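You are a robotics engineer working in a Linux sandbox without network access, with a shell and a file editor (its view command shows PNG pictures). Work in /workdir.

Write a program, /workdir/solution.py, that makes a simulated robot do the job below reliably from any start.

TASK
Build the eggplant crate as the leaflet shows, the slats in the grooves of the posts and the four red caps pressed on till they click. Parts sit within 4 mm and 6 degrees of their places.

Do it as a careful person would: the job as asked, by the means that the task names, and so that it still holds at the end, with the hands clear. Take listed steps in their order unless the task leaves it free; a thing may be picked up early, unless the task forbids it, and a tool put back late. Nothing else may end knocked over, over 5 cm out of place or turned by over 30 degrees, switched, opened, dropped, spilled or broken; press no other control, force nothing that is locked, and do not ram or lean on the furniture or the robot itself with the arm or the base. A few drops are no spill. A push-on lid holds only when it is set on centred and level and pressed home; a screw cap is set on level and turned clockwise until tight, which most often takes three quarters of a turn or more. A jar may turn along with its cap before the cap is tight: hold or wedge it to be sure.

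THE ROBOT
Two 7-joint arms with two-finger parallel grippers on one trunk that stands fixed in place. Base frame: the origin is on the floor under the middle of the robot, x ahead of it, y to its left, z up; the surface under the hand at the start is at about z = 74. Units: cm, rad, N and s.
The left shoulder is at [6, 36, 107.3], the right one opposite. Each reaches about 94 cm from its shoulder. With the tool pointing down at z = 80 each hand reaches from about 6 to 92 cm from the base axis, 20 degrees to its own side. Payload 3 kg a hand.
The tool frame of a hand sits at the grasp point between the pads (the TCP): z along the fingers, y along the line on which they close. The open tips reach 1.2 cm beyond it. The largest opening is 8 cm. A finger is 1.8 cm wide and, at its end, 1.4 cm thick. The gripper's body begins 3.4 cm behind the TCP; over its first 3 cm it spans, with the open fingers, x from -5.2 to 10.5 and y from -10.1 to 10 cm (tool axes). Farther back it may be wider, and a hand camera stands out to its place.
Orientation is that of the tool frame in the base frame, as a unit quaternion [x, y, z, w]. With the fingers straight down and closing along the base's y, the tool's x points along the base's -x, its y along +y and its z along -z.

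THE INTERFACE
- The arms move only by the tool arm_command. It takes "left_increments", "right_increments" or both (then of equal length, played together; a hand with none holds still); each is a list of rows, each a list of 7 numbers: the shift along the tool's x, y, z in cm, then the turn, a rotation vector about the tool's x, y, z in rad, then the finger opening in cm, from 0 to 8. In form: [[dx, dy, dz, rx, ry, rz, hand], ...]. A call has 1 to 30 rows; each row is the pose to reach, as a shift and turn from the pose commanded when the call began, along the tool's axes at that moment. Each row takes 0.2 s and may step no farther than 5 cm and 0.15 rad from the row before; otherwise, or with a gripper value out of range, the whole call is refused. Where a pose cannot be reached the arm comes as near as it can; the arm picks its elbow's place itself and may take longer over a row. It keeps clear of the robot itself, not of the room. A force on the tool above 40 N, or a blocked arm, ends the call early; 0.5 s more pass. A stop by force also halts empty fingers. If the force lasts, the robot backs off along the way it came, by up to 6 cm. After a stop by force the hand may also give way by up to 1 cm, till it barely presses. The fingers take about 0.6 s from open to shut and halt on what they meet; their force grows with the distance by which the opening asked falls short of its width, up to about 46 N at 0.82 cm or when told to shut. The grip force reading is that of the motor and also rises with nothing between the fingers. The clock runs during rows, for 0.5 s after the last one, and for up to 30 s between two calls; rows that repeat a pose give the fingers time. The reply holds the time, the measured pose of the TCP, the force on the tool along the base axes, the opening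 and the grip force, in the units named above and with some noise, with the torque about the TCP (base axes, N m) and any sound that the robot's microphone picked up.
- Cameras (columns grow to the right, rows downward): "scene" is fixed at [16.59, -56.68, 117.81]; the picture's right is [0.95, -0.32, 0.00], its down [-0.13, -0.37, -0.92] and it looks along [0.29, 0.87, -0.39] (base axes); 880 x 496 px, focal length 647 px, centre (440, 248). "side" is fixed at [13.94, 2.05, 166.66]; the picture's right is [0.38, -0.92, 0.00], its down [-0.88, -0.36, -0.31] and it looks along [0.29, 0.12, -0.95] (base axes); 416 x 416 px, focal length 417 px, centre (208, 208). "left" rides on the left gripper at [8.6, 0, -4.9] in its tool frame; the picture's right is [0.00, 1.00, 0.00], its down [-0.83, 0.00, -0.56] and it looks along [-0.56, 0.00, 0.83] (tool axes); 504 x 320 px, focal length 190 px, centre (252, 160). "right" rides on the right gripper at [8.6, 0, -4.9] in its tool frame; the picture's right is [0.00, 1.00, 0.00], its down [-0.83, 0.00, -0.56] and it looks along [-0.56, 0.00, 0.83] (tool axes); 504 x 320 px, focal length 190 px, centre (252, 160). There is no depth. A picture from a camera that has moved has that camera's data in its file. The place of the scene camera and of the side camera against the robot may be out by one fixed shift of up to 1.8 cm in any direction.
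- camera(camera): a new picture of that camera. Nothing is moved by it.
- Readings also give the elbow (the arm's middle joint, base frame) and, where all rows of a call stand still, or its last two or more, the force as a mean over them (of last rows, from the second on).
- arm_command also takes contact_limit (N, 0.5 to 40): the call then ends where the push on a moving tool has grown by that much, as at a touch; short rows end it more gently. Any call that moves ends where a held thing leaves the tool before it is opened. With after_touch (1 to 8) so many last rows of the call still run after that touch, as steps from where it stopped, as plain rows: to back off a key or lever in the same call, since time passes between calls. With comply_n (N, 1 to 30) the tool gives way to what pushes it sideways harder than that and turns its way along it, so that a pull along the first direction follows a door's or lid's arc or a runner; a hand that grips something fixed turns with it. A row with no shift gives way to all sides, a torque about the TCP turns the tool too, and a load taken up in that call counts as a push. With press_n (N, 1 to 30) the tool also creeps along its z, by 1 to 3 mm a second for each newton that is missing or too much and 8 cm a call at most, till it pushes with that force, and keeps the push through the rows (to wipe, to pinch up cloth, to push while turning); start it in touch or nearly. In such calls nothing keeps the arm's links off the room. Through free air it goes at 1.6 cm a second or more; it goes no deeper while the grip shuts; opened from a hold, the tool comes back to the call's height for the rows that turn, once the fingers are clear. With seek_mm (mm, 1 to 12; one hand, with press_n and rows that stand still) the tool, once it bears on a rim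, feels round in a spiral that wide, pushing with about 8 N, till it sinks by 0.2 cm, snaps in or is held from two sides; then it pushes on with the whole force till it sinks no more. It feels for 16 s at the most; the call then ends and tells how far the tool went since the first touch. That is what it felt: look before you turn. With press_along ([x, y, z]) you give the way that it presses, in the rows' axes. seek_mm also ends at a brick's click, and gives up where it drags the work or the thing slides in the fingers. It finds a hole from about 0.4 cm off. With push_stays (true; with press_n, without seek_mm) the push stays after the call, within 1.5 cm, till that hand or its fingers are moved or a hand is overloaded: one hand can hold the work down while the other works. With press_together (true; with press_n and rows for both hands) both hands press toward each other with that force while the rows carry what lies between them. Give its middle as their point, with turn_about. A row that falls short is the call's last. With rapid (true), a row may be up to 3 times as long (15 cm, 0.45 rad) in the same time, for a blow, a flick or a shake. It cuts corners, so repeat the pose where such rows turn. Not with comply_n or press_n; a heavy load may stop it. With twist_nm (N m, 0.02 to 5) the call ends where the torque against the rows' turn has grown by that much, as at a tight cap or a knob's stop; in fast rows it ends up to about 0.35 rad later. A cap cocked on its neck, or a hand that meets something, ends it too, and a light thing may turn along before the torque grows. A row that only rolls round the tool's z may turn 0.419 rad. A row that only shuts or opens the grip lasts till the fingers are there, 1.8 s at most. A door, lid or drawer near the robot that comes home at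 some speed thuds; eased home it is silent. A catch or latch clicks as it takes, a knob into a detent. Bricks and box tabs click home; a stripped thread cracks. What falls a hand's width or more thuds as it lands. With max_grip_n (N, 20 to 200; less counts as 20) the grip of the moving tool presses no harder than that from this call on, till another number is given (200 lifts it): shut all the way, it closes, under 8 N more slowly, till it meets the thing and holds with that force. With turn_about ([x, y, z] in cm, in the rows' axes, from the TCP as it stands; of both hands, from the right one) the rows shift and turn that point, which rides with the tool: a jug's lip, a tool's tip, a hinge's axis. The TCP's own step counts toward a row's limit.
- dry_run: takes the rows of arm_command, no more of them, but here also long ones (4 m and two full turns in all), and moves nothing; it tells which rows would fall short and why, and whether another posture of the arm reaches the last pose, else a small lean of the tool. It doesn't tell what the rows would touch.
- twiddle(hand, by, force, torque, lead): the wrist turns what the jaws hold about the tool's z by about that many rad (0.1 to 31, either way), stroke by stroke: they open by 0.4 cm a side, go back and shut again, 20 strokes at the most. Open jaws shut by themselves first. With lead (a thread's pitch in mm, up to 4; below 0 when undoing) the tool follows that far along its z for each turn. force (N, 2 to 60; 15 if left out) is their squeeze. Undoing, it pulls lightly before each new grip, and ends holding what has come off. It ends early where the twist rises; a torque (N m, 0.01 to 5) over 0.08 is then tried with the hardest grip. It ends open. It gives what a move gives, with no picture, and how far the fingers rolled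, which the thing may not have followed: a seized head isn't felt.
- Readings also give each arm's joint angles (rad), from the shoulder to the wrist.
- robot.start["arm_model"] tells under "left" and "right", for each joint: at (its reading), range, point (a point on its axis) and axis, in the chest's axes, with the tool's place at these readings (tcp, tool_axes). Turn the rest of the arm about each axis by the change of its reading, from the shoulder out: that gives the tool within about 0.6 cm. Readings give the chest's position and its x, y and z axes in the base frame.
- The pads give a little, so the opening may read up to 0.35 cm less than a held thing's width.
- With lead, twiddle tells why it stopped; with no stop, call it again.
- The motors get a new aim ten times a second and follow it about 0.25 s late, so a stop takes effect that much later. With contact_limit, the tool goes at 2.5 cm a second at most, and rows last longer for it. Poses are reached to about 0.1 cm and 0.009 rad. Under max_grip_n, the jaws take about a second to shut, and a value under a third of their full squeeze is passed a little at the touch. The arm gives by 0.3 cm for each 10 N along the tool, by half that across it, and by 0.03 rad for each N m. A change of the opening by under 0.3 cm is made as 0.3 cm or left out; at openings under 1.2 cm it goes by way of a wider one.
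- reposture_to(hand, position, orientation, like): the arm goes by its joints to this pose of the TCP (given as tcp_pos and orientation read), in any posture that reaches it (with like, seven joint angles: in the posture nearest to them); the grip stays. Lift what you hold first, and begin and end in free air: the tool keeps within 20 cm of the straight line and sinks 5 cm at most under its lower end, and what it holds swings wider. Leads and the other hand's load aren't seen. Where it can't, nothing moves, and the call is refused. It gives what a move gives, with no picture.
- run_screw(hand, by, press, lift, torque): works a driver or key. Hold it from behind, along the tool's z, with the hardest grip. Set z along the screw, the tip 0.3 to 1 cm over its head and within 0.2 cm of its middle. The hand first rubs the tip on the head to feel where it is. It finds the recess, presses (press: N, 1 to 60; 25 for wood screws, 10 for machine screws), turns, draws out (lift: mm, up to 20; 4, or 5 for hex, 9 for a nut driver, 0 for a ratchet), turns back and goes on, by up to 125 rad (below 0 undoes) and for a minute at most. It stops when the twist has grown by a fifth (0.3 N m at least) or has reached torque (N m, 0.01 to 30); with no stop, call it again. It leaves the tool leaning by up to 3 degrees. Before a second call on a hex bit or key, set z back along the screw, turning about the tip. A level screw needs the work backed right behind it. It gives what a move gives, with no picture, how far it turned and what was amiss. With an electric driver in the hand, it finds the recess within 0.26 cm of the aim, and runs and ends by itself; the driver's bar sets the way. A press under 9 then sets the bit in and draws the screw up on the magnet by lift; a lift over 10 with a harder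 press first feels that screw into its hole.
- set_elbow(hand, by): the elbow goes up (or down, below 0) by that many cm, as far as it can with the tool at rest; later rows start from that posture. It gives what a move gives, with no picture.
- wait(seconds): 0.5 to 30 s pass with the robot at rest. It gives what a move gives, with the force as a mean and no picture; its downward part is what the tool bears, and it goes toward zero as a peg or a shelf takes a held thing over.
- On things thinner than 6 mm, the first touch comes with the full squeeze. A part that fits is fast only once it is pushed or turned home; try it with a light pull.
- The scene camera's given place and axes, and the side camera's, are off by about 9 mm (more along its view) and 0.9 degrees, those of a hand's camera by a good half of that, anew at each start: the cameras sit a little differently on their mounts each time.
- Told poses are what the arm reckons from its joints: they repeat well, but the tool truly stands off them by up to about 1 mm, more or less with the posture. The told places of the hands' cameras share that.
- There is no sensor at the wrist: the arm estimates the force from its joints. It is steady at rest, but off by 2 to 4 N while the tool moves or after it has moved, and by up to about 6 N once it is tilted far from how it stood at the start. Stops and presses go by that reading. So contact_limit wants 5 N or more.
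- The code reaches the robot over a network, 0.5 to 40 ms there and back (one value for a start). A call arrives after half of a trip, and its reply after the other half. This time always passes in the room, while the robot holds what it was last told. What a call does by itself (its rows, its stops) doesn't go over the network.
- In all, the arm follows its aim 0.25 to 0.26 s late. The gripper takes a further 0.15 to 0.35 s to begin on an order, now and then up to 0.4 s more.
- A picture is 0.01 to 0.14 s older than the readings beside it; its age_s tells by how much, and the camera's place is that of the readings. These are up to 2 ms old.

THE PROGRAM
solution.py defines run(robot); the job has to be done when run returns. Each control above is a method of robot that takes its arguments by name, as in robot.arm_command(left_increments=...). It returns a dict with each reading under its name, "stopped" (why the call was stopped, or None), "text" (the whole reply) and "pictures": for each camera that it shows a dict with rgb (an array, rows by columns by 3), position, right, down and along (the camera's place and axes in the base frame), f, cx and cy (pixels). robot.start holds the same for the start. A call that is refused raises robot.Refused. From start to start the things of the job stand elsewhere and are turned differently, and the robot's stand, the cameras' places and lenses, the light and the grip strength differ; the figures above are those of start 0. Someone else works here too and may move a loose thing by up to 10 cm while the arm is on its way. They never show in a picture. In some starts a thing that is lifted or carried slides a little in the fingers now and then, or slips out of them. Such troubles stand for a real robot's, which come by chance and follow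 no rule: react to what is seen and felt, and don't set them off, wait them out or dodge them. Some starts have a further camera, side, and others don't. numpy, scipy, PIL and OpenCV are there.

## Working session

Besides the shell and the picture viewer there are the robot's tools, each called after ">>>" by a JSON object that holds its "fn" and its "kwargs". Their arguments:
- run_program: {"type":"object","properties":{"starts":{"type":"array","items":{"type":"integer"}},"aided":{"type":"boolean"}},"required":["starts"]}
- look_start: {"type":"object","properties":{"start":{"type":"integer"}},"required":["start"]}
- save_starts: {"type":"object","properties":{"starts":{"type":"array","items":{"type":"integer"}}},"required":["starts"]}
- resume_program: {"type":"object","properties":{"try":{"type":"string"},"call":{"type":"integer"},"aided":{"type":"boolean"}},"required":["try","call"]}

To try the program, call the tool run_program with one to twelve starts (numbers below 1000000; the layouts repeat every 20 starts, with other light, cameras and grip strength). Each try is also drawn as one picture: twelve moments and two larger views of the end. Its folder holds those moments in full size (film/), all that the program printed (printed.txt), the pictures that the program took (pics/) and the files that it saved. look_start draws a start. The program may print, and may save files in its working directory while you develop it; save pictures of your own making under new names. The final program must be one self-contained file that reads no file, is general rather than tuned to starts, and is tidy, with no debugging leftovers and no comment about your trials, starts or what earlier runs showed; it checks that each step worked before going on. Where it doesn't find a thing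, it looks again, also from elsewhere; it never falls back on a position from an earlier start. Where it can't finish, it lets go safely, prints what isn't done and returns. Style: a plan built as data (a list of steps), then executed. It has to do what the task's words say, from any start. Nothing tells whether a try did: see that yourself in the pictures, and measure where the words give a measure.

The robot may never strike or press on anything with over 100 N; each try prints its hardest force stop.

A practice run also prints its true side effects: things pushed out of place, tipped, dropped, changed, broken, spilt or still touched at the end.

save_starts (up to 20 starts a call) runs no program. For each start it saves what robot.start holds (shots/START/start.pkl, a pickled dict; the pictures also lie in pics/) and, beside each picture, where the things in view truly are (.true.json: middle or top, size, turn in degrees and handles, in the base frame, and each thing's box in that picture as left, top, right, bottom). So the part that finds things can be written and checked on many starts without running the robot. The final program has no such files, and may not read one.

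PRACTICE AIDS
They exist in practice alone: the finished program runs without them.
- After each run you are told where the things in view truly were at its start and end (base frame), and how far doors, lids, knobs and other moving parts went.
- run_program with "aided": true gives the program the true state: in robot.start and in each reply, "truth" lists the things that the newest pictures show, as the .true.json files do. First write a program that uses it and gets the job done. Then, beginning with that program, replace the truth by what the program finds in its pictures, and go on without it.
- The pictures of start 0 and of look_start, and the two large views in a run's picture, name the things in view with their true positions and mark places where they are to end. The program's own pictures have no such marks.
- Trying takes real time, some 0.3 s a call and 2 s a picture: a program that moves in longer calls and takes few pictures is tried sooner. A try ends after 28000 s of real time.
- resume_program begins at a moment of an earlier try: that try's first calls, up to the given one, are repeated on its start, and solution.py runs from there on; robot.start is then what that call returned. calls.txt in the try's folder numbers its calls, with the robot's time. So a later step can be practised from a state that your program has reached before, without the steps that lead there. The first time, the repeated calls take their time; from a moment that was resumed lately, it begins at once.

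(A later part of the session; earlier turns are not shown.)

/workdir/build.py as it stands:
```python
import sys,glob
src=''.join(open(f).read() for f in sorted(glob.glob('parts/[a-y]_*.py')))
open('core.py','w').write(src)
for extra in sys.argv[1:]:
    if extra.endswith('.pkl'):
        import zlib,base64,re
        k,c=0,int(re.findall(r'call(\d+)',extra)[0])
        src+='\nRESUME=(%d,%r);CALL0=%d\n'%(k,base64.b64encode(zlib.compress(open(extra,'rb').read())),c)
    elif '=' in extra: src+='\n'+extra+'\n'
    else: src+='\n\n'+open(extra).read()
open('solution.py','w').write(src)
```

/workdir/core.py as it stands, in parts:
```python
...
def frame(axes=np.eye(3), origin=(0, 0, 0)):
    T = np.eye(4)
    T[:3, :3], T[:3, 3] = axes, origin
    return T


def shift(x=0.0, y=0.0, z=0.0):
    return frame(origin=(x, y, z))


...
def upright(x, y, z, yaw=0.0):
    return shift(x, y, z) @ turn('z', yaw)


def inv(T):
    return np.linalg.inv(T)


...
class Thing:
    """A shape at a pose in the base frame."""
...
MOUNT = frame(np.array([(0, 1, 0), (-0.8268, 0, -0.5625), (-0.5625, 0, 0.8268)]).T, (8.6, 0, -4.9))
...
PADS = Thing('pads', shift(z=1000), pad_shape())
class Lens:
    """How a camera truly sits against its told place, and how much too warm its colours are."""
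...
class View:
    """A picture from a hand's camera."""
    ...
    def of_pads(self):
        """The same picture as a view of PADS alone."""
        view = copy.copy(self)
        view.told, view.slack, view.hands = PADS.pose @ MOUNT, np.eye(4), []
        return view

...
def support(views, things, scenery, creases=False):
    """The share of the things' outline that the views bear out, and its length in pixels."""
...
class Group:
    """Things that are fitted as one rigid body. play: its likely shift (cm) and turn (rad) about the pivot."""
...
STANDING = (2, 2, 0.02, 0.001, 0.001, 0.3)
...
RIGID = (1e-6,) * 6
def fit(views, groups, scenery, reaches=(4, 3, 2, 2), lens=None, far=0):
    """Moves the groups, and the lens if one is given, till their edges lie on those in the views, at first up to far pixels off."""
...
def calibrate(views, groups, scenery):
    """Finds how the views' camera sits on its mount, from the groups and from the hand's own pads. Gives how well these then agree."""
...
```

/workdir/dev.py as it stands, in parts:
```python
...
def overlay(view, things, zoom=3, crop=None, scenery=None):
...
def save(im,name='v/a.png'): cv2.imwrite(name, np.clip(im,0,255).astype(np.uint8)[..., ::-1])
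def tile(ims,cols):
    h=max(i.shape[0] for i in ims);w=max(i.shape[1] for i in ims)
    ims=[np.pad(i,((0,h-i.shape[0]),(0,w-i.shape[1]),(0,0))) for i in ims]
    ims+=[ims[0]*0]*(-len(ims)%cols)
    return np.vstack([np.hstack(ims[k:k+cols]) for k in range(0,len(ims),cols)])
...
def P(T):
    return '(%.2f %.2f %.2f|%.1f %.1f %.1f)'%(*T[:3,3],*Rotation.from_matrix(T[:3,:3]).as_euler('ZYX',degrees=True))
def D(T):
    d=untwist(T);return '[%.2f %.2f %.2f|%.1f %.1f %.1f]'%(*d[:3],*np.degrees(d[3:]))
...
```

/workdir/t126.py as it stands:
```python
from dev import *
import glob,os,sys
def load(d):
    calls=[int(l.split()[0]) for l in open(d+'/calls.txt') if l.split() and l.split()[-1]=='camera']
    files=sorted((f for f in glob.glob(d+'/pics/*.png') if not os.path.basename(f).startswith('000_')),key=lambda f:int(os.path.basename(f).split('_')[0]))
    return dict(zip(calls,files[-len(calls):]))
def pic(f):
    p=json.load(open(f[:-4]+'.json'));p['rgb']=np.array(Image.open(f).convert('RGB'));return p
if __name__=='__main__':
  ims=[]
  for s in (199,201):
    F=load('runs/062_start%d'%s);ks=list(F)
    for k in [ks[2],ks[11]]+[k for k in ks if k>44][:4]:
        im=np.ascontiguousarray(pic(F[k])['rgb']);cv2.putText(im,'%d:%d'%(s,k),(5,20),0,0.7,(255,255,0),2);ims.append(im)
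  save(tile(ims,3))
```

```bash
cd /workdir; cat dev.py | head -80; cat parts/a_geometry.py | head -c 9000; echo; cat parts/b_kit.py | head -c 12000
```

```text
from core import *
import pickle,glob,time
def overlay(view, things, zoom=3, crop=None, scenery=None):
    im = cv2.resize(view.rgb, None, fx=zoom, fy=zoom, interpolation=cv2.INTER_CUBIC).clip(0, 255).astype(np.uint8)
    for t in things:
        e=Edges(view,t,scenery or things)
        for p, oo in zip(e.pixels, e.outline):
            u = ((p + 0.5) * zoom - 0.5) * 16
            cv2.circle(im, (int(u[0]), int(u[1])), 10, (255, 0, 255) if oo else (0, 255, 255), -1, cv2.LINE_AA, 4)
    if crop is not None:
        x0,y0,x1,y1=[int(c*zoom) for c in crop]; im=im[max(y0,0):y1,max(x0,0):x1]
    return im
def save(im,name='v/a.png'): cv2.imwrite(name, np.clip(im,0,255).astype(np.uint8)[..., ::-1])
def tile(ims,cols):
    h=max(i.shape[0] for i in ims);w=max(i.shape[1] for i in ims)
    ims=[np.pad(i,((0,h-i.shape[0]),(0,w-i.shape[1]),(0,0))) for i in ims]
    ims+=[ims[0]*0]*(-len(ims)%cols)
    return np.vstack([np.hstack(ims[k:k+cols]) for k in range(0,len(ims),cols)])
def edge_report(views,things,scenery,minn=15,key=None):
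    acc={}
    for v in views:
      for t in things:
        m=Edges(v,t,scenery).search(3)
        if len(m.index)<3: continue
        M=inv(v.pose)@t.pose;p=t.shape.points[m.index];q=apply(M,p);n=m.normals
        b=(v.focal/q[:,2:]*np.c_[n,-(n*q[:,:2]).sum(1)/q[:,2]])@M[:3,:3]
        for e in np.unique(t.shape.edge[m.index]):
            s=t.shape.edge[m.index]==e
            A=acc.setdefault((t.kind,e),[t.shape,[],[],[]]);A[1].append(b[s]);A[2].append(m.offset[s]);A[3].append(m.weight[s])
    for (kind,e),(sh,b,r,w) in acc.items():
        b,r,w=np.vstack(b),np.concatenate(r),np.concatenate(w)
        if w.sum()<minn: continue
        x=np.zeros(3)
        for c in (2,1,0.6,0.6,0.6):
            ww=w/(1+((r-b@x)/c)**2)**2
            H=b.T@(b*ww[:,None]);x=np.linalg.solve(H+np.eye(3)*30,b.T@(ww*r))
        sd=np.sqrt(np.diag(np.linalg.inv(H+np.eye(3)*30)))
        P=sh.points[sh.edge==e];mid=P.mean(0);ax=np.argmax(abs(sh.tangents[sh.edge==e][0]))
        if key and not key(mid,ax,x): continue
        print(kind,' '.join('%s=%.2f%+.2f%s'%('xyz'[a],mid[a],x[a],'?' if sd[a]>0.03 else '') if a!=ax else '(%.1f)'%mid[a] for a in range(3)),'n',int(w.sum()))

import json
from PIL import Image
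import os
class Run:
    def __init__(s,d):
        s.d=d=(glob.glob('runs/'+d)+glob.glob('runs/'+d+'*'))[0];s.start,s.tape=pickle.load(open(d+'/tape.pkl','rb'))
        s.snaps=pickle.load(open(d+'/snaps.pkl','rb')) if os.path.exists(d+'/snaps.pkl') else {}
        files=sorted((f for f in glob.glob(d+'/pics/*.png') if not os.path.basename(f).startswith('000_')),key=lambda f:int(os.path.basename(f).split('_')[0]))
        s.calls=[k+1 for k,t in enumerate(s.tape) if t[0]=='camera'];s.files=dict(zip(s.calls,files[-len(s.calls):]))
    def view(s,k,lens=None):
        n=s.snaps.get(k,{});side=s.tape[k-1][1]['camera']
        p=dict(s.tape[k-1][2]['pictures'][side]);p['rgb']=np.array(Image.open(s.files[k]).convert('RGB'))
        if lens is None: lens=Lens();lens.error=n.get('lens',np.eye(4))
        v=View(p,lens,n.get('width',8),Thing('hand',n['other'][0],hand_shape(round(n['other'][1],1))) if 'other' in n else None);v.truth=s.tape[k-1][2].get('truth');v.things=[Thing(*t) for t in n.get('things',[])]
        v.load=v.things[n['load']] if n.get('load') is not None else None;v.hold=n.get('hold');v.k=k
        return v
def P(T):
    return '(%.2f %.2f %.2f|%.1f %.1f %.1f)'%(*T[:3,3],*Rotation.from_matrix(T[:3,:3]).as_euler('ZYX',degrees=True))
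def D(T):
    d=untwist(T);return '[%.2f %.2f %.2f|%.1f %.1f %.1f]'%(*d[:3],*np.degrees(d[3:]))
class _Rob:
    def __init__(s,start): s.start=start
def state(run,step):
    import core
    f=glob.glob('runs/%s/state_%02d_*'%(run,step))[0]
    class U(pickle.Unpickler):
        def persistent_load(s,p): return getattr(core,p[1]) if p[0]=='c' else SHAPES[p[1]] if p[0]=='s' else None
    return U(open(f,'rb')).load()
def stock(run,call):
    import core
    f='runs/%s/stock_call%d.pkl'%(run,call)
    class U(pickle.Unpickler):
        def persistent_load(s,p): return getattr(core,p[1]) if p[0]=='c' else SHAPES[p[1]] if p[0]=='s' else None
    j=U(open(f,'rb')).load();j.left.chain.wall=j.right.chain.wall=j.wall
    return j
def show(j,r):
    if not r.part: return 'NONE'
    return ' '.join(map(str,('%.1f'%r.cost,r.seat.name,r.seat.cost,'w%.1f'%r.grip.width,'firm' if r.grip.firm else 'rough',np.round(coordinates(r.part.pose@r.grip.approach)).astype(int).tolist(),np.round(coordinates(j.seat_pose(r.seat)@r.twirl@r.grip.tool)).astype(int).tolist())))
"""Builds the eggplant crate: floor, posts, two rings of slats, divider, caps.

Lengths are in cm, angles in degrees unless a name says otherwise. A pose is a 4 x 4 matrix.
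"""
import copy
import itertools
from collections import namedtuple
from contextlib import suppress
from functools import lru_cache

import cv2
import numpy as np
from scipy.ndimage import distance_transform_edt, gaussian_filter1d
from scipy.spatial import ConvexHull, cKDTree
from scipy.spatial.transform import Rotation


# ------------------------------------------------------------------ geometry

UP = np.array([0.0, 0.0, 1.0])
DOWN = np.diag([-1.0, 1.0, -1.0])
SIGNS = (-1, 1)


def unit(v):
    return v / (np.linalg.norm(v, axis=-1, keepdims=True) + 1e-12)


def frame(axes=np.eye(3), origin=(0, 0, 0)):
    T = np.eye(4)
    T[:3, :3], T[:3, 3] = axes, origin
    return T


def shift(x=0.0, y=0.0, z=0.0):
    return frame(origin=(x, y, z))


def turn(axis, degrees):
    return frame(Rotation.from_euler(axis, degrees, degrees=True).as_matrix())


def upright(x, y, z, yaw=0.0):
    return shift(x, y, z) @ turn('z', yaw)


def inv(T):
    return np.linalg.inv(T)


def apply(T, points):
    return np.asarray(points, float) @ T[:3, :3].T + T[:3, 3]


def twist(v):
    return frame(Rotation.from_rotvec(v[3:]).as_matrix(), v[:3])


def untwist(T):
    return np.r_[T[:3, 3], Rotation.from_matrix(T[:3, :3]).as_rotvec()]


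def yaw_of(T):
    return np.degrees(np.arctan2(T[1, 0], T[0, 0]))


def lean_of(T):
    return np.degrees(np.arccos(np.clip(T[2, 2], -1, 1)))


def roll_of(T):
    return np.degrees(np.arcsin(np.clip(T[2, 1], -1, 1)))


def wrap(degrees):
    return (degrees + 180) % 360 - 180


def apart(A, B):
    """How far two poses lie from each other: (cm, degrees)."""
    d = untwist(inv(A) @ B)
    return np.linalg.norm(d[:3]), np.degrees(np.linalg.norm(d[3:]))


def loft(*levels):
    """The corners of a convex piece given by rectangles (z, x0, x1, y0, y1)."""
    return np.array([(x, y, z) for z, x0, x1, y0, y1 in levels for x in (x0, x1) for y in (y0, y1)], float)


def box(x0, x1, y0, y1, z0, z1):
    return loft((z0, x0, x1, y0, y1), (z1, x0, x1, y0, y1))


def hull_planes(piece):
    planes = ConvexHull(piece).equations
    return planes[np.unique(planes.round(5) + 0.0, axis=0, return_index=True)[1]]


class Shape:
    """A union of convex pieces, with points along its outer edges."""

    def __init__(self, pieces, spacing=0.25):
        self.pieces = [np.asarray(piece, float) for piece in pieces]
        self.faces = [hull_planes(piece) for piece in self.pieces]
        self.planes = np.vstack(self.faces)
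        self.first = np.cumsum([0] + [len(planes) for planes in self.faces[:-1]])
        self.corners = np.vstack(self.pieces)
        self.middle = (self.corners.min(0) + self.corners.max(0)) / 2
        self.radius = np.linalg.norm(self.corners - self.middle, axis=1).max()
        rows = np.vstack([self._sample(number, *edge, spacing) for number, edge in enumerate(self._edges())])
        self.points, self.tangents, self.face_a, self.face_b = (rows[:, k:k + 3] for k in (0, 3, 6, 9))
        self.step, self.from_end, self.edge = rows[:, 12], rows[:, 13], rows[:, 14].astype(int)

    def _edges(self):
        for piece, planes in zip(self.pieces, self.faces):
            on = abs(piece @ planes[:, :3].T + planes[:, 3]) < 1e-4
            for a, b in itertools.combinations(range(len(planes)), 2):
                ends = piece[on[:, a] & on[:, b]]
                if len(ends) >= 2:
                    along = ends @ np.cross(planes[a, :3], planes[b, :3])
                    yield ends[along.argmin()], ends[along.argmax()], planes[a, :3], planes[b, :3]

    def _sample(self, number, start, end, a, b, spacing):
        length, tangent = np.linalg.norm(end - start), unit(end - start)
        count = int(round(length / spacing))
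        along = (np.arange(count) + 0.5) * length / max(count, 1)
        points = start + np.outer(along, tangent)
        free = np.maximum(*(self.depth(points + 0.02 * way) for way in (np.cross(a, tangent) + a, np.cross(tangent, b) + b))) <= 0
        same = np.tile(np.r_[tangent, a, b, length / max(count, 1)], (count, 1))
        return np.c_[points, same, np.minimum(along, length - along), np.full(count, number)][free]

    def depth(self, points):
        """How deep each point lies in the shape; below 0 outside it."""
        return -np.maximum.reduceat(points @ self.planes[:, :3].T + self.planes[:, 3], self.first, axis=1).min(1)

    def hides(self, eye, points, grown=-0.002):
        """Which of the points this shape covers when seen from eye, all in the shape's frame."""
        rays, to_middle = unit(points - eye), self.middle - eye
        near = to_middle @ to_middle - (rays @ to_middle) ** 2 < (self.radius + 0.3) ** 2
        hidden = np.zeros(len(points), bool)
        if near.any():
            rate = (points[near] - eye) @ self.planes[:, :3].T
            t = -(self.planes[:, :3] @ eye + self.planes[:, 3] - grown) / np.where(rate == 0, 1e-12, rate)
            enter = np.maximum.reduceat(np.where(rate < 0, t, 0), self.first, axis=1)
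            leave = np.minimum.reduceat(np.where(rate >= 0, t, 1), self.first, axis=1)
            hidden[near] = (np.maximum(enter, 0) < np.minimum(leave, 1)).any(1)
        return hidden


class Thing:
    """A shape at a pose in the base frame."""

    def __init__(self, kind, pose, shape=None):
        self.kind, self.pose, self.shape = kind, pose, shape or SHAPES[kind]

    @property
    def middle(self):
        return apply(self.pose, self.shape.middle)



# ------------------------------------------------------------------ the kit and the hand

TABLE = 74.0
TABLE_AREA = (20, -26), (95, 70)
TABLE_WARMTH = -0.26                    # the log of its red over its blue
WORK_WIDTH = 73.0                       # from the wall to just past the tape line
DECK = 1.8                              # top of the crate's floor
CORNER = (9.5, 6.2)                     # the sockets, from the floor's middle
POST_HEIGHT, TENON, SLAT_HEIGHT, DIVIDER_HEIGHT, CAP_HEIGHT, CAP_DEPTH = 9.7, 1.5, 4.4, 8.2, 1.55, 0.8
LONG, SHORT = 17.8, 11.2
RACK_BED, RACK_PITCH = 0.8, 3.4


def floor_shape(socket=0.73):
    x, y = CORNER
    pieces = [box(-8.1, 8.1, -2.2, 2.2, 0, DECK)]
    for a in SIGNS:
        pieces += [box(a * 8.1, a * 10.9, socket - y, y - socket, 0, DECK), box(-8.1, 8.1, a * 3.0, a * 7.4, 0, DECK),
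                   box(a * 0.5, a * 1.23, -4.95, 4.95, DECK, 3.2)]
        for b in SIGNS:
            beside = b * (y - socket), b * (y + socket), 0, DECK
            pieces += [box(a * 8.1, a * 10.9, b * (y + socket), b * 7.6, 0, DECK),
                       box(a * 8.1, a * (x - socket), *beside), box(a * (x + socket), a * 10.9, *beside)]
    return Shape(pieces)


def post_shape(groove=0.4, tenon=0.665, bevel=0.12):
    """Origin in the middle of the shoulder; the grooves face +x and +y."""
    def lip(x0, x1, y0, y1):
        return loft((0, x0, x1, y0, y1), (POST_HEIGHT - 0.28, x0, x1, y0, y1),
                    (POST_HEIGHT, x0 + bevel, x1 - bevel, y0 + bevel, y1 - bevel))
    tip = tenon - bevel
    return Shape([box(-1.2, 0.5, -1.2, 0.5, 0, POST_HEIGHT),
                  lip(0.38, 1.2, -1.2, -groove), lip(-1.2, -groove, 0.38, 1.2), lip(groove, 1.2, groove, 1.2),
                  loft((0, -tenon, tenon, -tenon, tenon), (0.3 - TENON, -tenon, tenon, -tenon, tenon), (-TENON, -tip, tip, -tip, tip))])


def board(x0, x1, height, bevel=0.08):
    whole, slim = (x0, x1, -0.35, 0.35), (x0 + bevel, x1 - bevel, bevel - 0.35, 0.35 - bevel)
    return loft((0, *slim), (0.3, *whole), (height - 0.3, *whole), (height, *slim))


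def slat_shape(length):
    """Origin in the middle of the foot, x along the slat."""
    end = length / 2
    return Shape([box(1.6 - end, end - 1.6, -0.35, 0.35, 0.5, SLAT_HEIGHT - 0.5),
                  board(-end, 1.6 - end, SLAT_HEIGHT), board(end - 1.6, end, SLAT_HEIGHT)])


def cap_shape(outer=1.53, inner=1.25):
    """Origin in the middle of the socket's rim."""
    walls = [box(a * inner, a * outer, -outer, outer, 0, CAP_DEPTH) for a in SIGNS]
    walls += [box(-inner, inner, a * inner, a * outer, 0, CAP_DEPTH) for a in SIGNS]
    return Shape([box(-outer, outer, -outer, outer, CAP_DEPTH, CAP_HEIGHT), *walls], 0.15)


def rack_slots(count):
    return [RACK_PITCH * ((count - 1) / 2 - k) for k in range(count)]


def rack_shape(length, count):
    end, side = length / 2, RACK_PITCH * count / 2 - 0.1
    cuts = [side] + [y + d for y in rack_slots(count) for d in (0.5, -0.5)] + [-side]
    return Shape([box(-end - 0.35, end + 0.35, -side, side, 0, 0.62)] +
                 [box(a * (end - 1.3), a * (end - 0.3), y0, y1, 0.62, 2.07) for a in SIGNS for y0, y1 in zip(cuts[::2], cuts[1::2])])


SHAPES = {
    'floor': floor_shape(),
    'post': post_shape(),
    'long slat': slat_shape(LONG),
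    'short slat': slat_shape(SHORT),
    'divider': Shape([board(-5.67, 5.67, DIVIDER_HEIGHT, 0.06)]),
    'cap': cap_shape(),
    'post rack': Shape([box(-2.3, 2.3, -10.8, 10.8, 0, 1.95), box(-8.05, -2.3, -10.8, 10.8, 0, 0.4)]),
    'long rack': rack_shape(LONG, 4),
    'short rack': rack_shape(SHORT, 5),
    'leaflet': Shape([apply(shift(z=0.55) @ turn('y', 29.6), box(0, 0.15, -20.9, 20.9, 0, 30.3))], 0.5),
}

# The parts: how many there are, and what they look like.
KIT = {'long slat': (4, 'wood'), 'post': (4, 'wood'), 'short slat': (4, 'wood'), 'divider': (1, 'green'), 'cap': (4, 'red')}
QUARTERS = (0, 90, 180, 270)


def turns_of(kind, yaws, flips=(0,)):
    """Turns of a part about its middle."""
    middle = shift(*SHAPES[kind].middle)
    return [middle @ turn('z', yaw) @ turn('x', flip) @ inv(middle) for flip in flips for yaw in yaws]


# The turns that leave a part the same, and those that leave it nearly the same to look at.
ALIKE = {'post': [np.eye(4)], 'cap': turns_of('cap', QUARTERS),
         **{kind: turns_of(kind, (0, 180), (0, 180)) for kind in ('long slat', 'short slat', 'divider')}}
MISTAKABLE = {'post': [shift(z=z) @ T for z in (0, -1.5, 1.5) for T in turns_of('post', QUARTERS, (0, 180))],
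              'cap': turns_of('cap', (0, 90), QUARTERS),
              **{kind: [shift(x, 0, z) for x in (0, -1.5, 1.5) for z in (0, -0.5, 0.5)] for kind in ('long slat', 'short slat', 'divider')}}

# What each rack holds when it is full, and where.
RACKS = {
    'long rack': [('long slat', shift(0, y, RACK_BED)) for y in rack_slots(4)],
    'short rack': [(kind, shift(0, y, RACK_BED)) for kind, y in zip(['short slat'] * 4 + ['divider'], rack_slots(5))],
    'post rack': [('post', shift(0, y, 1.95)) for y in (8.1, 2.7, -2.7, -8.1)],
}

# How a slat stands that has tipped against either side of its slot.
TIPPED = [shift(z=1.0) @ turn('x', lean) @ shift(z=-0.92) for lean in (-11, 11)]

# The hand camera on its mount, in the tool frame.
MOUNT = frame(np.array([(0, 1, 0), (-0.8268, 0, -0.5625), (-0.5625, 0, 0.8268)]).T, (8.6, 0, -4.9))

HAND_BODY = [
    loft((-3.4, -1.7, 1.7, -9.4, 9.4), (-4.5, -2.0, 2.0, -10.3, 10.1), (-9.0, -3.2, 3.2, -10.3, 10.2), (-12.5, -3.2, 3.2, -9.5, 10.2)),
    box(-5.25, -2.0, -1.7, 1.7, -8.2, -4.5),                                            # box on its back
    np.array([(x, y, z) for x, z in ((9.25, -4.8), (11.1, -7.2), (9.2, -8.6), (7.4, -6.1)) for y in (-1.25, 1.25)]),    # camera
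    np.array([(x, y, z) for x, z in ((2.5, -9.0), (8.0, -6.7), (8.4, -7.7), (2.9, -10.0)) for y in (-0.5, 0.5)]),       # its stalk
    box(-6.0, 5.0, -9.3, 5.0, -16.0, -10.7), box(-6.0, 6.0, -6.0, 6.0, -27.0, -16.0),   # wrist
]


def finger_pieces(opening):
    half = opening / 2
    return [piece * (1, side, 1) for side in SIGNS for piece in (
        box(-0.9, 0.9, half, half + 1.4, -0.7, 1.2),
        loft((-0.6, -0.95, 0.95, half + 0.5, half + 1.45), (-2.3, -1.05, 1.05, half + 0.3, half + 2.55),
             (-3.5, -1.05, 1.05, half + 0.3, half + 2.55)))]


@lru_cache(maxsize=None)
def finger_shape(opening):
    return Shape(finger_pieces(opening), 1.0)


def pad_shape():
    """The dark pads of the open fingers as the hand's camera sees them, without their rounded inner edges."""
    shape = Shape([loft((-0.55, -0.9, 0.9, 4 * side, 4.87 * side), (0.96, -0.9, 0.9, 4 * side, 4.96 * side)) for side in SIGNS], 0.15)
    shape.step = shape.step * (abs(shape.points[:, 1]) > 4.25)
    return shape


@lru_cache(maxsize=None)
def hand_shape(opening):
    return Shape(HAND_BODY + finger_pieces(opening), 3.0)
```

```bash
cd /workdir; python build.py; cat > t127.py <<'E'
from dev import *
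from t126 import load,pic
import sys,time
def truth(d):
    return None
ims=[]
for s,(x,y,t) in {199:(59.5,15.0,-88),201:(51.1,14.4,-89)}.items():
    F=load('runs/062_start%d'%s);ks=list(F);print(ks[:20])
    L=Lens();vs=[View(pic(F[k]),L,8) for k in ks if 'left' in F[k] and k<32]
    floor=Thing('floor',upright(x,y,74,t))
    t0=time.time();m=calibrate(vs,[Group([floor],STANDING)],[floor])
    pv=[v.of_pads() for v in vs[:4]]
    print(s,'merit %.2f'%m,D(L.error),P(floor.pose),'floor %.2f pads %.2f'%(support(vs,[floor],[floor],creases=True)[0],support(pv,[PADS],[])[0]),time.time()-t0)
    ims+= [overlay(pv[0],[PADS],2),overlay(vs[2],[floor],2)]
save(tile(ims,2))
E
python t127.py; cat runs/062_start199/printed.txt | head -20
```

```text
[3, 5, 8, 11, 14, 17, 20, 23, 26, 29, 34, 37, 40, 45, 53, 54, 59, 60, 66, 67]
199 merit 0.72 [0.16 0.43 -1.97|-0.5 0.4 0.3] (59.38 14.97 74.00|-88.3 -0.0 -0.0) floor 0.90 pads 0.13 13.318540573120117
[3, 5, 8, 11, 14, 17, 20, 23, 26, 29, 34, 37, 46, 51, 59, 60, 65, 66, 72, 73]
201 merit 0.74 [-0.22 1.05 0.92|-0.4 0.6 0.4] (51.09 14.45 73.99|-88.7 -0.0 -0.0) floor 0.90 pads 0.11 14.463387727737427
Mishap: the post does not go in
Mishap: the post does not go in
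Mishap: the post does not go in
Mishap: the post does not go in
Mishap: the post does not go in
Mishap: the post does not go in
Mishap: the post does not go in
Mishap: there is no place to put the post
Mishap: there is no place to put the post
Mishap: there is no place to put the post
Not done: post, post, post, post, long slat, long slat, short slat, short slat, long slat, long slat, short slat, short slat, divider, cap, cap, cap, cap
```

View /workdir/v/a.png

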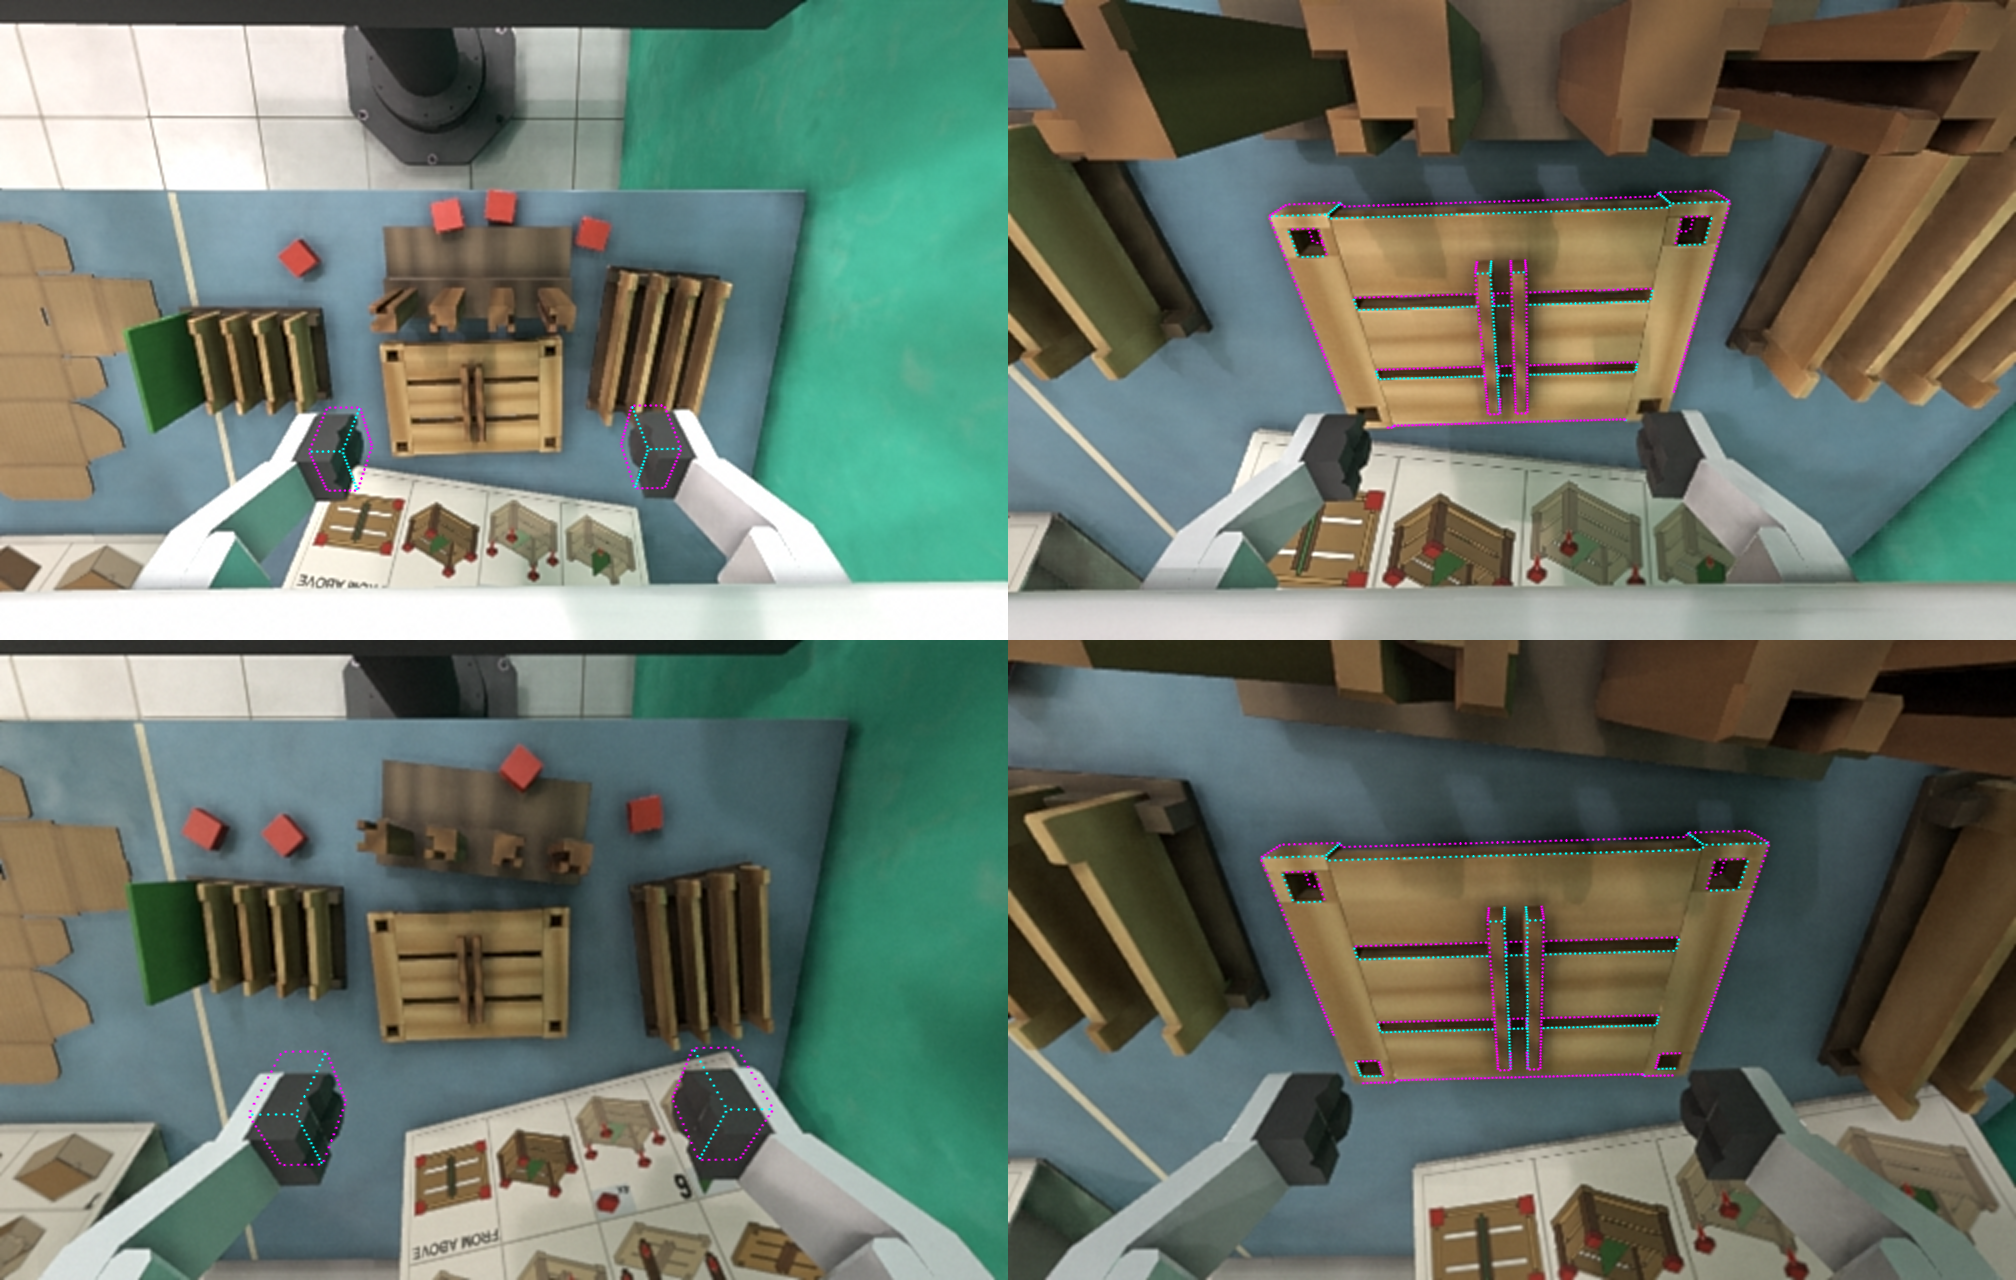

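>>> {"fn": "save_starts", "kwargs": {"starts": [199,201]}}

```text
shots/199: start.pkl, pics/000_scene.true.json, pics/000_right.true.json, pics/000_left.true.json, pics/000_side.true.json
shots/201: start.pkl, pics/000_scene.true.json, pics/000_right.true.json, pics/000_left.true.json, pics/000_side.true.json
```

```bash
cd /workdir; cat > t128.py <<'E'
from dev import *
from t126 import load,pic
import sys,time
ims=[]
for s,(x,y,t) in {199:(59.5,15.0,-88),201:(51.1,14.4,-89)}.items():
    F=load('runs/062_start%d'%s);ks=list(F)
    p=pic(F[3]);print({k:v for k,v in p.items() if k!='rgb'})
    L=Lens();vs=[View(pic(F[k]),L,8) for k in ks if 'left' in F[k] and k<32]
    pv=[v.of_pads() for v in vs[:6]]
    res=[]
    for e in itertools.product((-.6,0,.6),(-1,-.5,0,.5,1),(-2,-1,0,1,2)):
        L.error=shift(*e);fit(pv[:2],[Group([PADS],RIGID)],[],(6,4,3,2),L);res.append((support(pv,[PADS],[])[0],L.error))
    res.sort(key=lambda r:-r[0])
    for r in res[:3]: print(s,'%.2f'%r[0],D(r[1]))
    L.error=res[0][1];ims.append(overlay(pv[0],[PADS],2))
    floor=Thing('floor',upright(x,y,74,t))
    fit(vs,[Group([floor],(2,2,2,.02,.02,.3))],[floor],(6,5,4,3),None,20)
    print(P(floor.pose),support(vs,[floor],[floor],creases=True)[0])
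    fit(vs+pv,[Group([floor],(2,2,2,.02,.02,.3)),Group([PADS],RIGID)],[floor],(6,5,4,3,3,2,2),L)
    print(P(floor.pose),D(L.error),support(vs,[floor],[floor],creases=True)[0],support(pv,[PADS],[])[0])
    ims.append(overlay(vs[2],[floor],2))
save(tile(ims,2))
E
python t128.py
```

```text
{'position': [37.71, 18.0, 116.83], 'right': [-0.0038, 1.0, 0.0037], 'down': [0.9689, 0.0027, 0.2476], 'along': [0.2476, 0.0046, -0.9689], 'f': 189.6, 'cx': 252.0, 'cy': 160.0, 'age_s': 0.078}
199 0.58 [0.58 0.37 -1.90|0.1 0.0 0.4]
199 0.58 [0.54 0.63 -0.84|0.0 0.1 0.4]
199 0.52 [-0.07 0.60 -0.81|0.0 -0.1 0.0]
(59.29 15.13 73.74|-88.5 -0.0 -0.5) 0.8548439598687156
(59.35 14.95 73.69|-88.3 -0.0 -0.1) [0.16 0.30 -1.68|-0.5 0.4 0.3] 0.8957360375720633 0.49523937034730536
{'position': [37.22, 17.99, 117.45], 'right': [-0.0005, 1.0, -0.0019], 'down': [0.9704, 0.0009, 0.2415], 'along': [0.2415, -0.0018, -0.9704], 'f': 189.6, 'cx': 252.0, 'cy': 160.0, 'age_s': 0.107}
201 0.53 [-0.59 0.24 0.13|-0.1 0.2 0.4]
201 0.50 [-0.11 0.57 1.05|0.0 0.0 0.1]
201 0.49 [0.71 0.40 -0.11|-0.1 0.3 0.8]
(50.34 14.19 73.68|-89.7 -1.3 1.1) 0.4735030047772986
(50.55 14.22 74.06|-89.0 -0.4 0.6) [-0.54 0.44 0.44|-0.7 0.3 0.5] 0.5705296419794775 0.32940300517476784
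```

View /workdir/v/a.png

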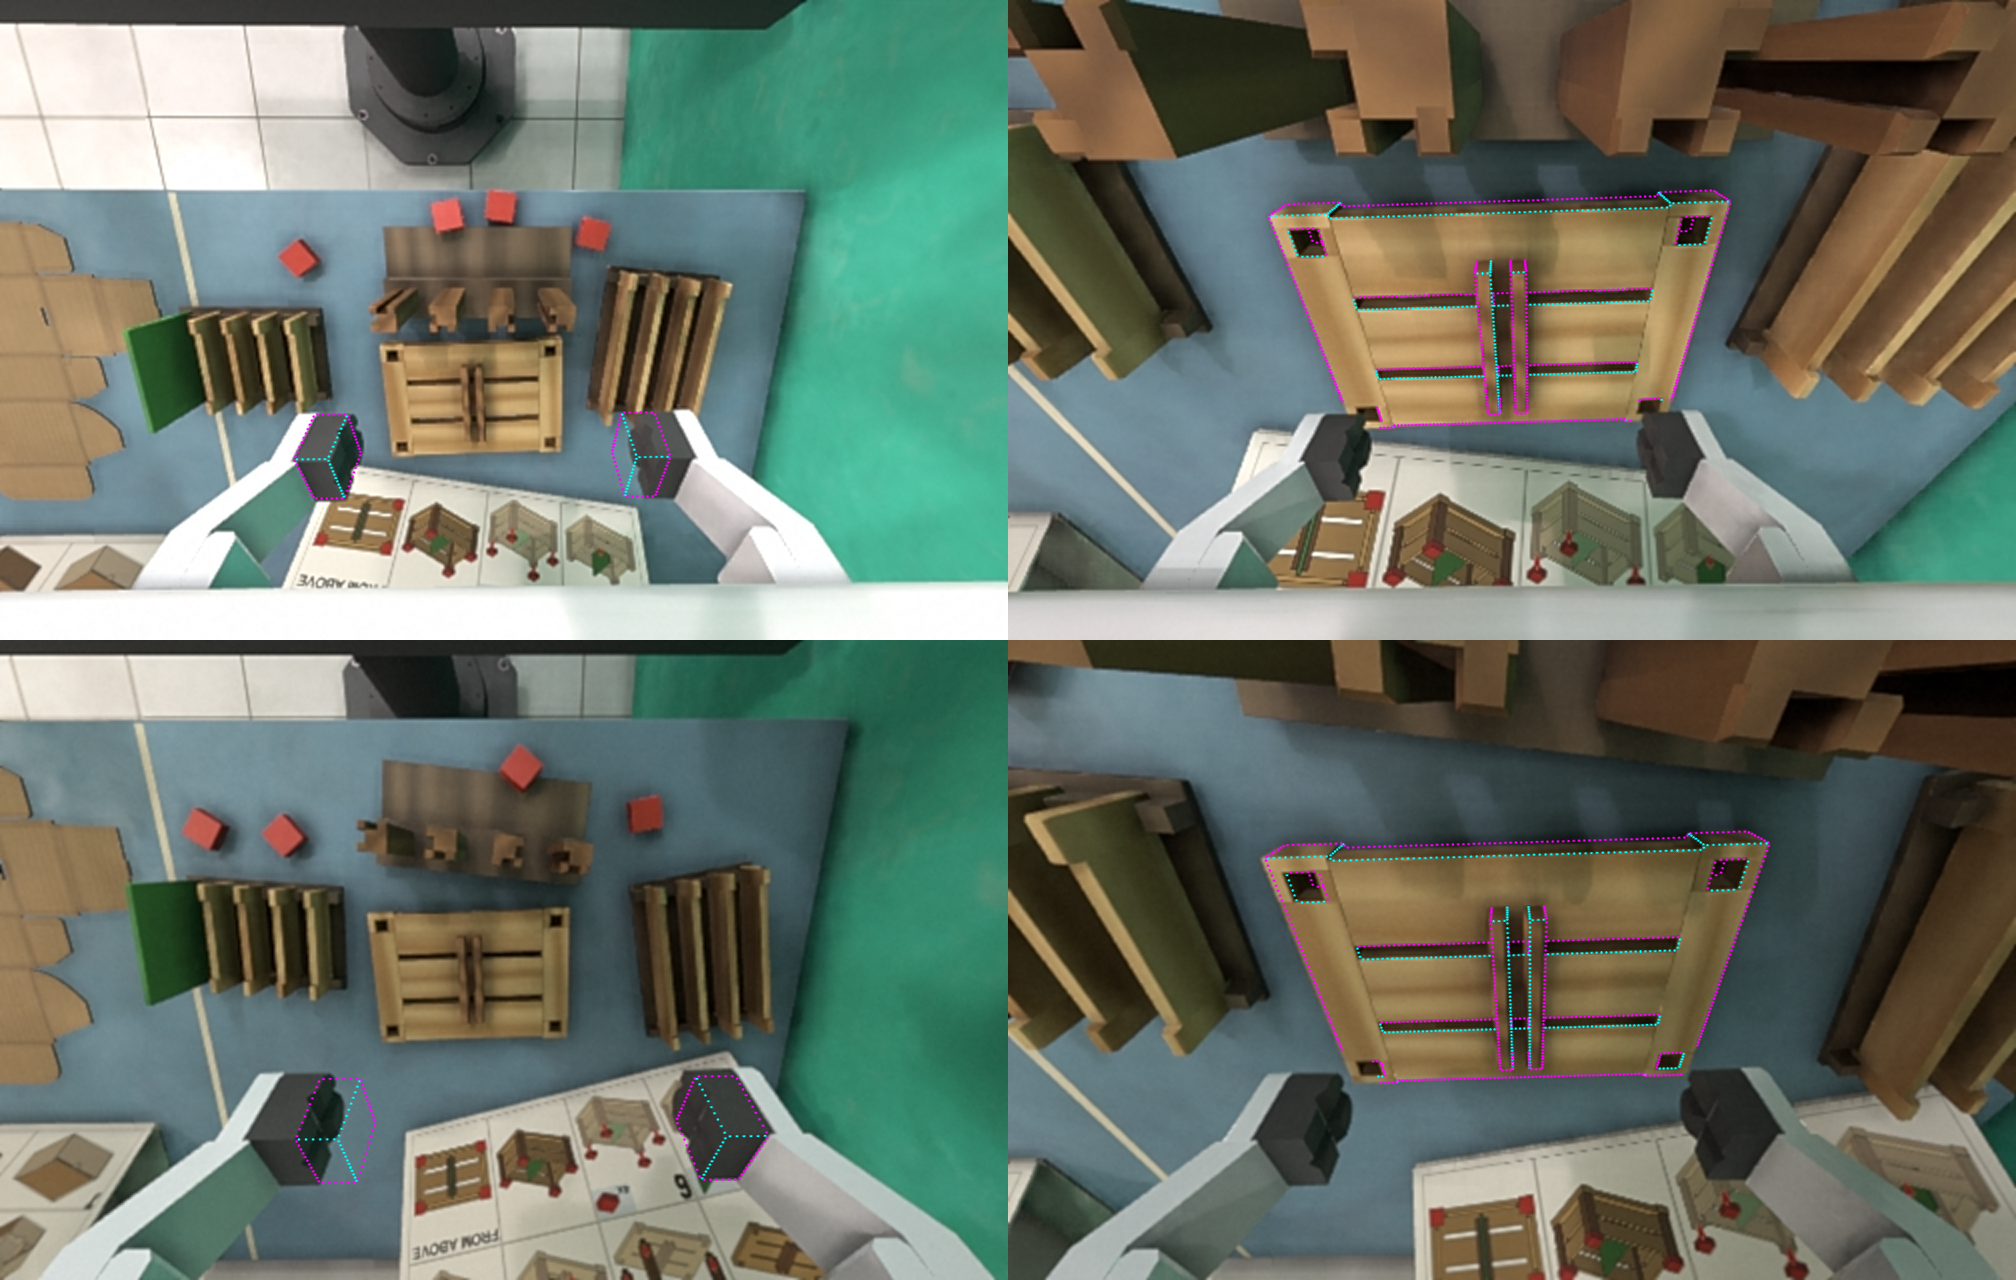

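```bash
cd /workdir; cat > t129.py <<'E'
from dev import *
for s in (199,201,0,5):
    try: st=pickle.load(open('shots/%d/start.pkl'%s,'rb'))
    except Exception as e: print(e);continue
    for side in ('left','right'):
        p=st['pictures'][side]
        T=frame(Rotation.from_quat(st[side+'_orientation']).as_matrix(),st[side+'_tcp_pos'])
        C=frame(np.array([p['right'],p['down'],p['along']]).T,p['position'])
        print(s,side,D(inv(MOUNT)@inv(T)@C),p['f'],st[side+'_grip_width'])
    tr=json.load(open('shots/%d/pics/000_left.true.json'%s))
    print(str(tr)[:900])
E
python t129.py
```

```text
199 left [0.05 -0.03 0.70|0.1 0.1 0.0] 189.6 7.99
199 right [0.01 -0.01 0.10|0.1 0.0 0.0] 189.6 7.99
{'time_s': 0.0, 'things': [{'name': 'crate floor', 'centre': [59.5, 15.0, 75.6], 'size': [21.8, 15.2, 3.2], 'yaw': -88.0, 'tilt': 0, 'foot_top_z': [74.0, 77.2], 'box': [103, 126, 236, 197]}, {'name': 'corner post', 'centre': [46.5, 23.8, 80.1], 'size': [2.4, 2.4, 11.2], 'yaw': -90.0, 'tilt': 0, 'foot_top_z': [74.5, 85.6], 'box': [188, 92, 222, 135]}, {'name': 'corner post', 'centre': [46.5, 18.4, 80.1], 'size': [2.4, 2.4, 11.2], 'yaw': 0.0, 'tilt': 0, 'foot_top_z': [74.5, 85.6], 'box': [138, 93, 188, 136]}, {'name': 'corner post', 'centre': [46.5, 13.0, 80.1], 'size': [2.4, 2.4, 11.2], 'yaw': -90.0, 'tilt': 0, 'foot_top_z': [74.5, 85.6], 'box': [89, 93, 153, 136]}, {'name': 'corner post', 'centre': [46.5, 7.6, 80.1], 'size': [2.4, 2.4, 11.2], 'yaw': -180.0, 'tilt': 0, 'foot_top_z': [74.5, 85.6], 'box': [40, 93, 117, 137]}, {'name': 'long slat', 'centre': [53.2, 41.9, 77.0], 'size': [17.8
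201 left [0.00 -0.44 0.06|0.1 -0.0 0.0] 189.6 7.99
201 right [-0.04 -0.01 0.07|0.0 -0.0 0.0] 189.6 7.99
{'time_s': 0.0, 'things': [{'name': 'crate floor', 'centre': [51.1, 14.4, 75.6], 'size': [21.8, 15.2, 3.2], 'yaw': -89.0, 'tilt': 0, 'foot_top_z': [74.0, 77.2], 'box': [105, 0, 271, 89]}, {'name': 'corner post', 'centre': [38.2, 23.8, 80.1], 'size': [2.4, 2.4, 11.2], 'yaw': -96.0, 'tilt': 0, 'foot_top_z': [74.5, 85.6]}, {'name': 'corner post', 'centre': [37.6, 18.4, 80.1], 'size': [2.4, 2.4, 11.2], 'yaw': -6.0, 'tilt': 0, 'foot_top_z': [74.5, 85.6]}, {'name': 'corner post', 'centre': [37.1, 13.0, 80.1], 'size': [2.4, 2.4, 11.2], 'yaw': -96.0, 'tilt': 0, 'foot_top_z': [74.5, 85.6]}, {'name': 'corner post', 'centre': [36.5, 7.7, 80.1], 'size': [2.4, 2.4, 11.2], 'yaw': 174.0, 'tilt': 0, 'foot_top_z': [74.5, 85.6]}, {'name': 'long slat', 'centre': [47.9, 45.3, 77.0], 'size': [17.8, 0.7, 4.4], 'yaw': 11.0, 'tilt': 0, 'foot_top_z': [74.8, 79.2], 'box': [400, 0, 441, 77]}, {'name': 'short slat'
0 left [0.04 -0.01 -0.02|-0.0 -0.0 0.0] 189.6 8.0
0 right [0.00 0.01 0.11|-0.1 -0.1 0.1] 189.6 8.0
{'time_s': 0.0, 'things': [{'name': 'crate floor', 'centre': [54.3, 16.8, 75.6], 'size': [21.8, 15.2, 3.2], 'yaw': -86.0, 'tilt': 0, 'foot_top_z': [74.0, 77.2], 'box': [0, 1, 201, 136]}, {'name': 'corner post', 'centre': [36.4, 22.7, 80.1], 'size': [2.4, 2.4, 11.2], 'yaw': -92.0, 'tilt': 0, 'foot_top_z': [74.5, 85.6]}, {'name': 'corner post', 'centre': [36.2, 17.3, 80.1], 'size': [2.4, 2.4, 11.2], 'yaw': -2.0, 'tilt': 0, 'foot_top_z': [74.5, 85.6]}, {'name': 'corner post', 'centre': [36.1, 11.9, 80.1], 'size': [2.4, 2.4, 11.2], 'yaw': -92.0, 'tilt': 0, 'foot_top_z': [74.5, 85.6]}, {'name': 'corner post', 'centre': [35.9, 6.5, 80.1], 'size': [2.4, 2.4, 11.2], 'yaw': 178.0, 'tilt': 0, 'foot_top_z':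 [74.5, 85.6]}, {'name': 'long slat', 'centre': [45.6, 43.6, 77.0], 'size': [17.8, 0.7, 4.4], 'yaw': -13.0, 'tilt': 0, 'foot_top_z': [74.8, 79.2], 'box': [286, 0, 326, 87]}, {'name': 'short slat'
5 left [-0.03 0.06 0.00|0.1 0.0 0.0] 189.6 8.0
5 right [-0.04 -0.12 0.05|0.0 0.0 -0.1] 189.6 8.0
{'time_s': 0.0, 'things': [{'name': 'crate floor', 'centre': [53.1, 20.0, 75.6], 'size': [21.8, 15.2, 3.2], 'yaw': -88.0, 'tilt': 0, 'foot_top_z': [74.0, 77.2], 'box': [109, 40, 252, 134]}, {'name': 'corner post', 'centre': [40.2, 28.4, 80.1], 'size': [2.4, 2.4, 11.2], 'yaw': -90.0, 'tilt': 0, 'foot_top_z': [74.5, 85.6], 'box': [212, 0, 241, 9]}, {'name': 'corner post', 'centre': [40.2, 23.0, 80.1], 'size': [2.4, 2.4, 11.2], 'yaw': 0.0, 'tilt': 0, 'foot_top_z': [74.5, 85.6], 'box': [158, 0, 202, 10]}, {'name': 'corner post', 'centre': [40.2, 17.6, 80.1], 'size': [2.4, 2.4, 11.2], 'yaw': -90.0, 'tilt': 0, 'foot_top_z': [74.5, 85.6], 'box': [104, 0, 164, 10]}, {'name': 'corner post', 'centre': [40.3, 12.2, 80.1], 'size': [2.4, 2.4, 11.2], 'yaw': -180.0, 'tilt': 0, 'foot_top_z': [74.5, 85.6], 'box': [50, 0, 127, 11]}, {'name': 'long slat', 'centre': [51.1, 50.0, 77.0], 'size': [17.8, 0.7, 4
```

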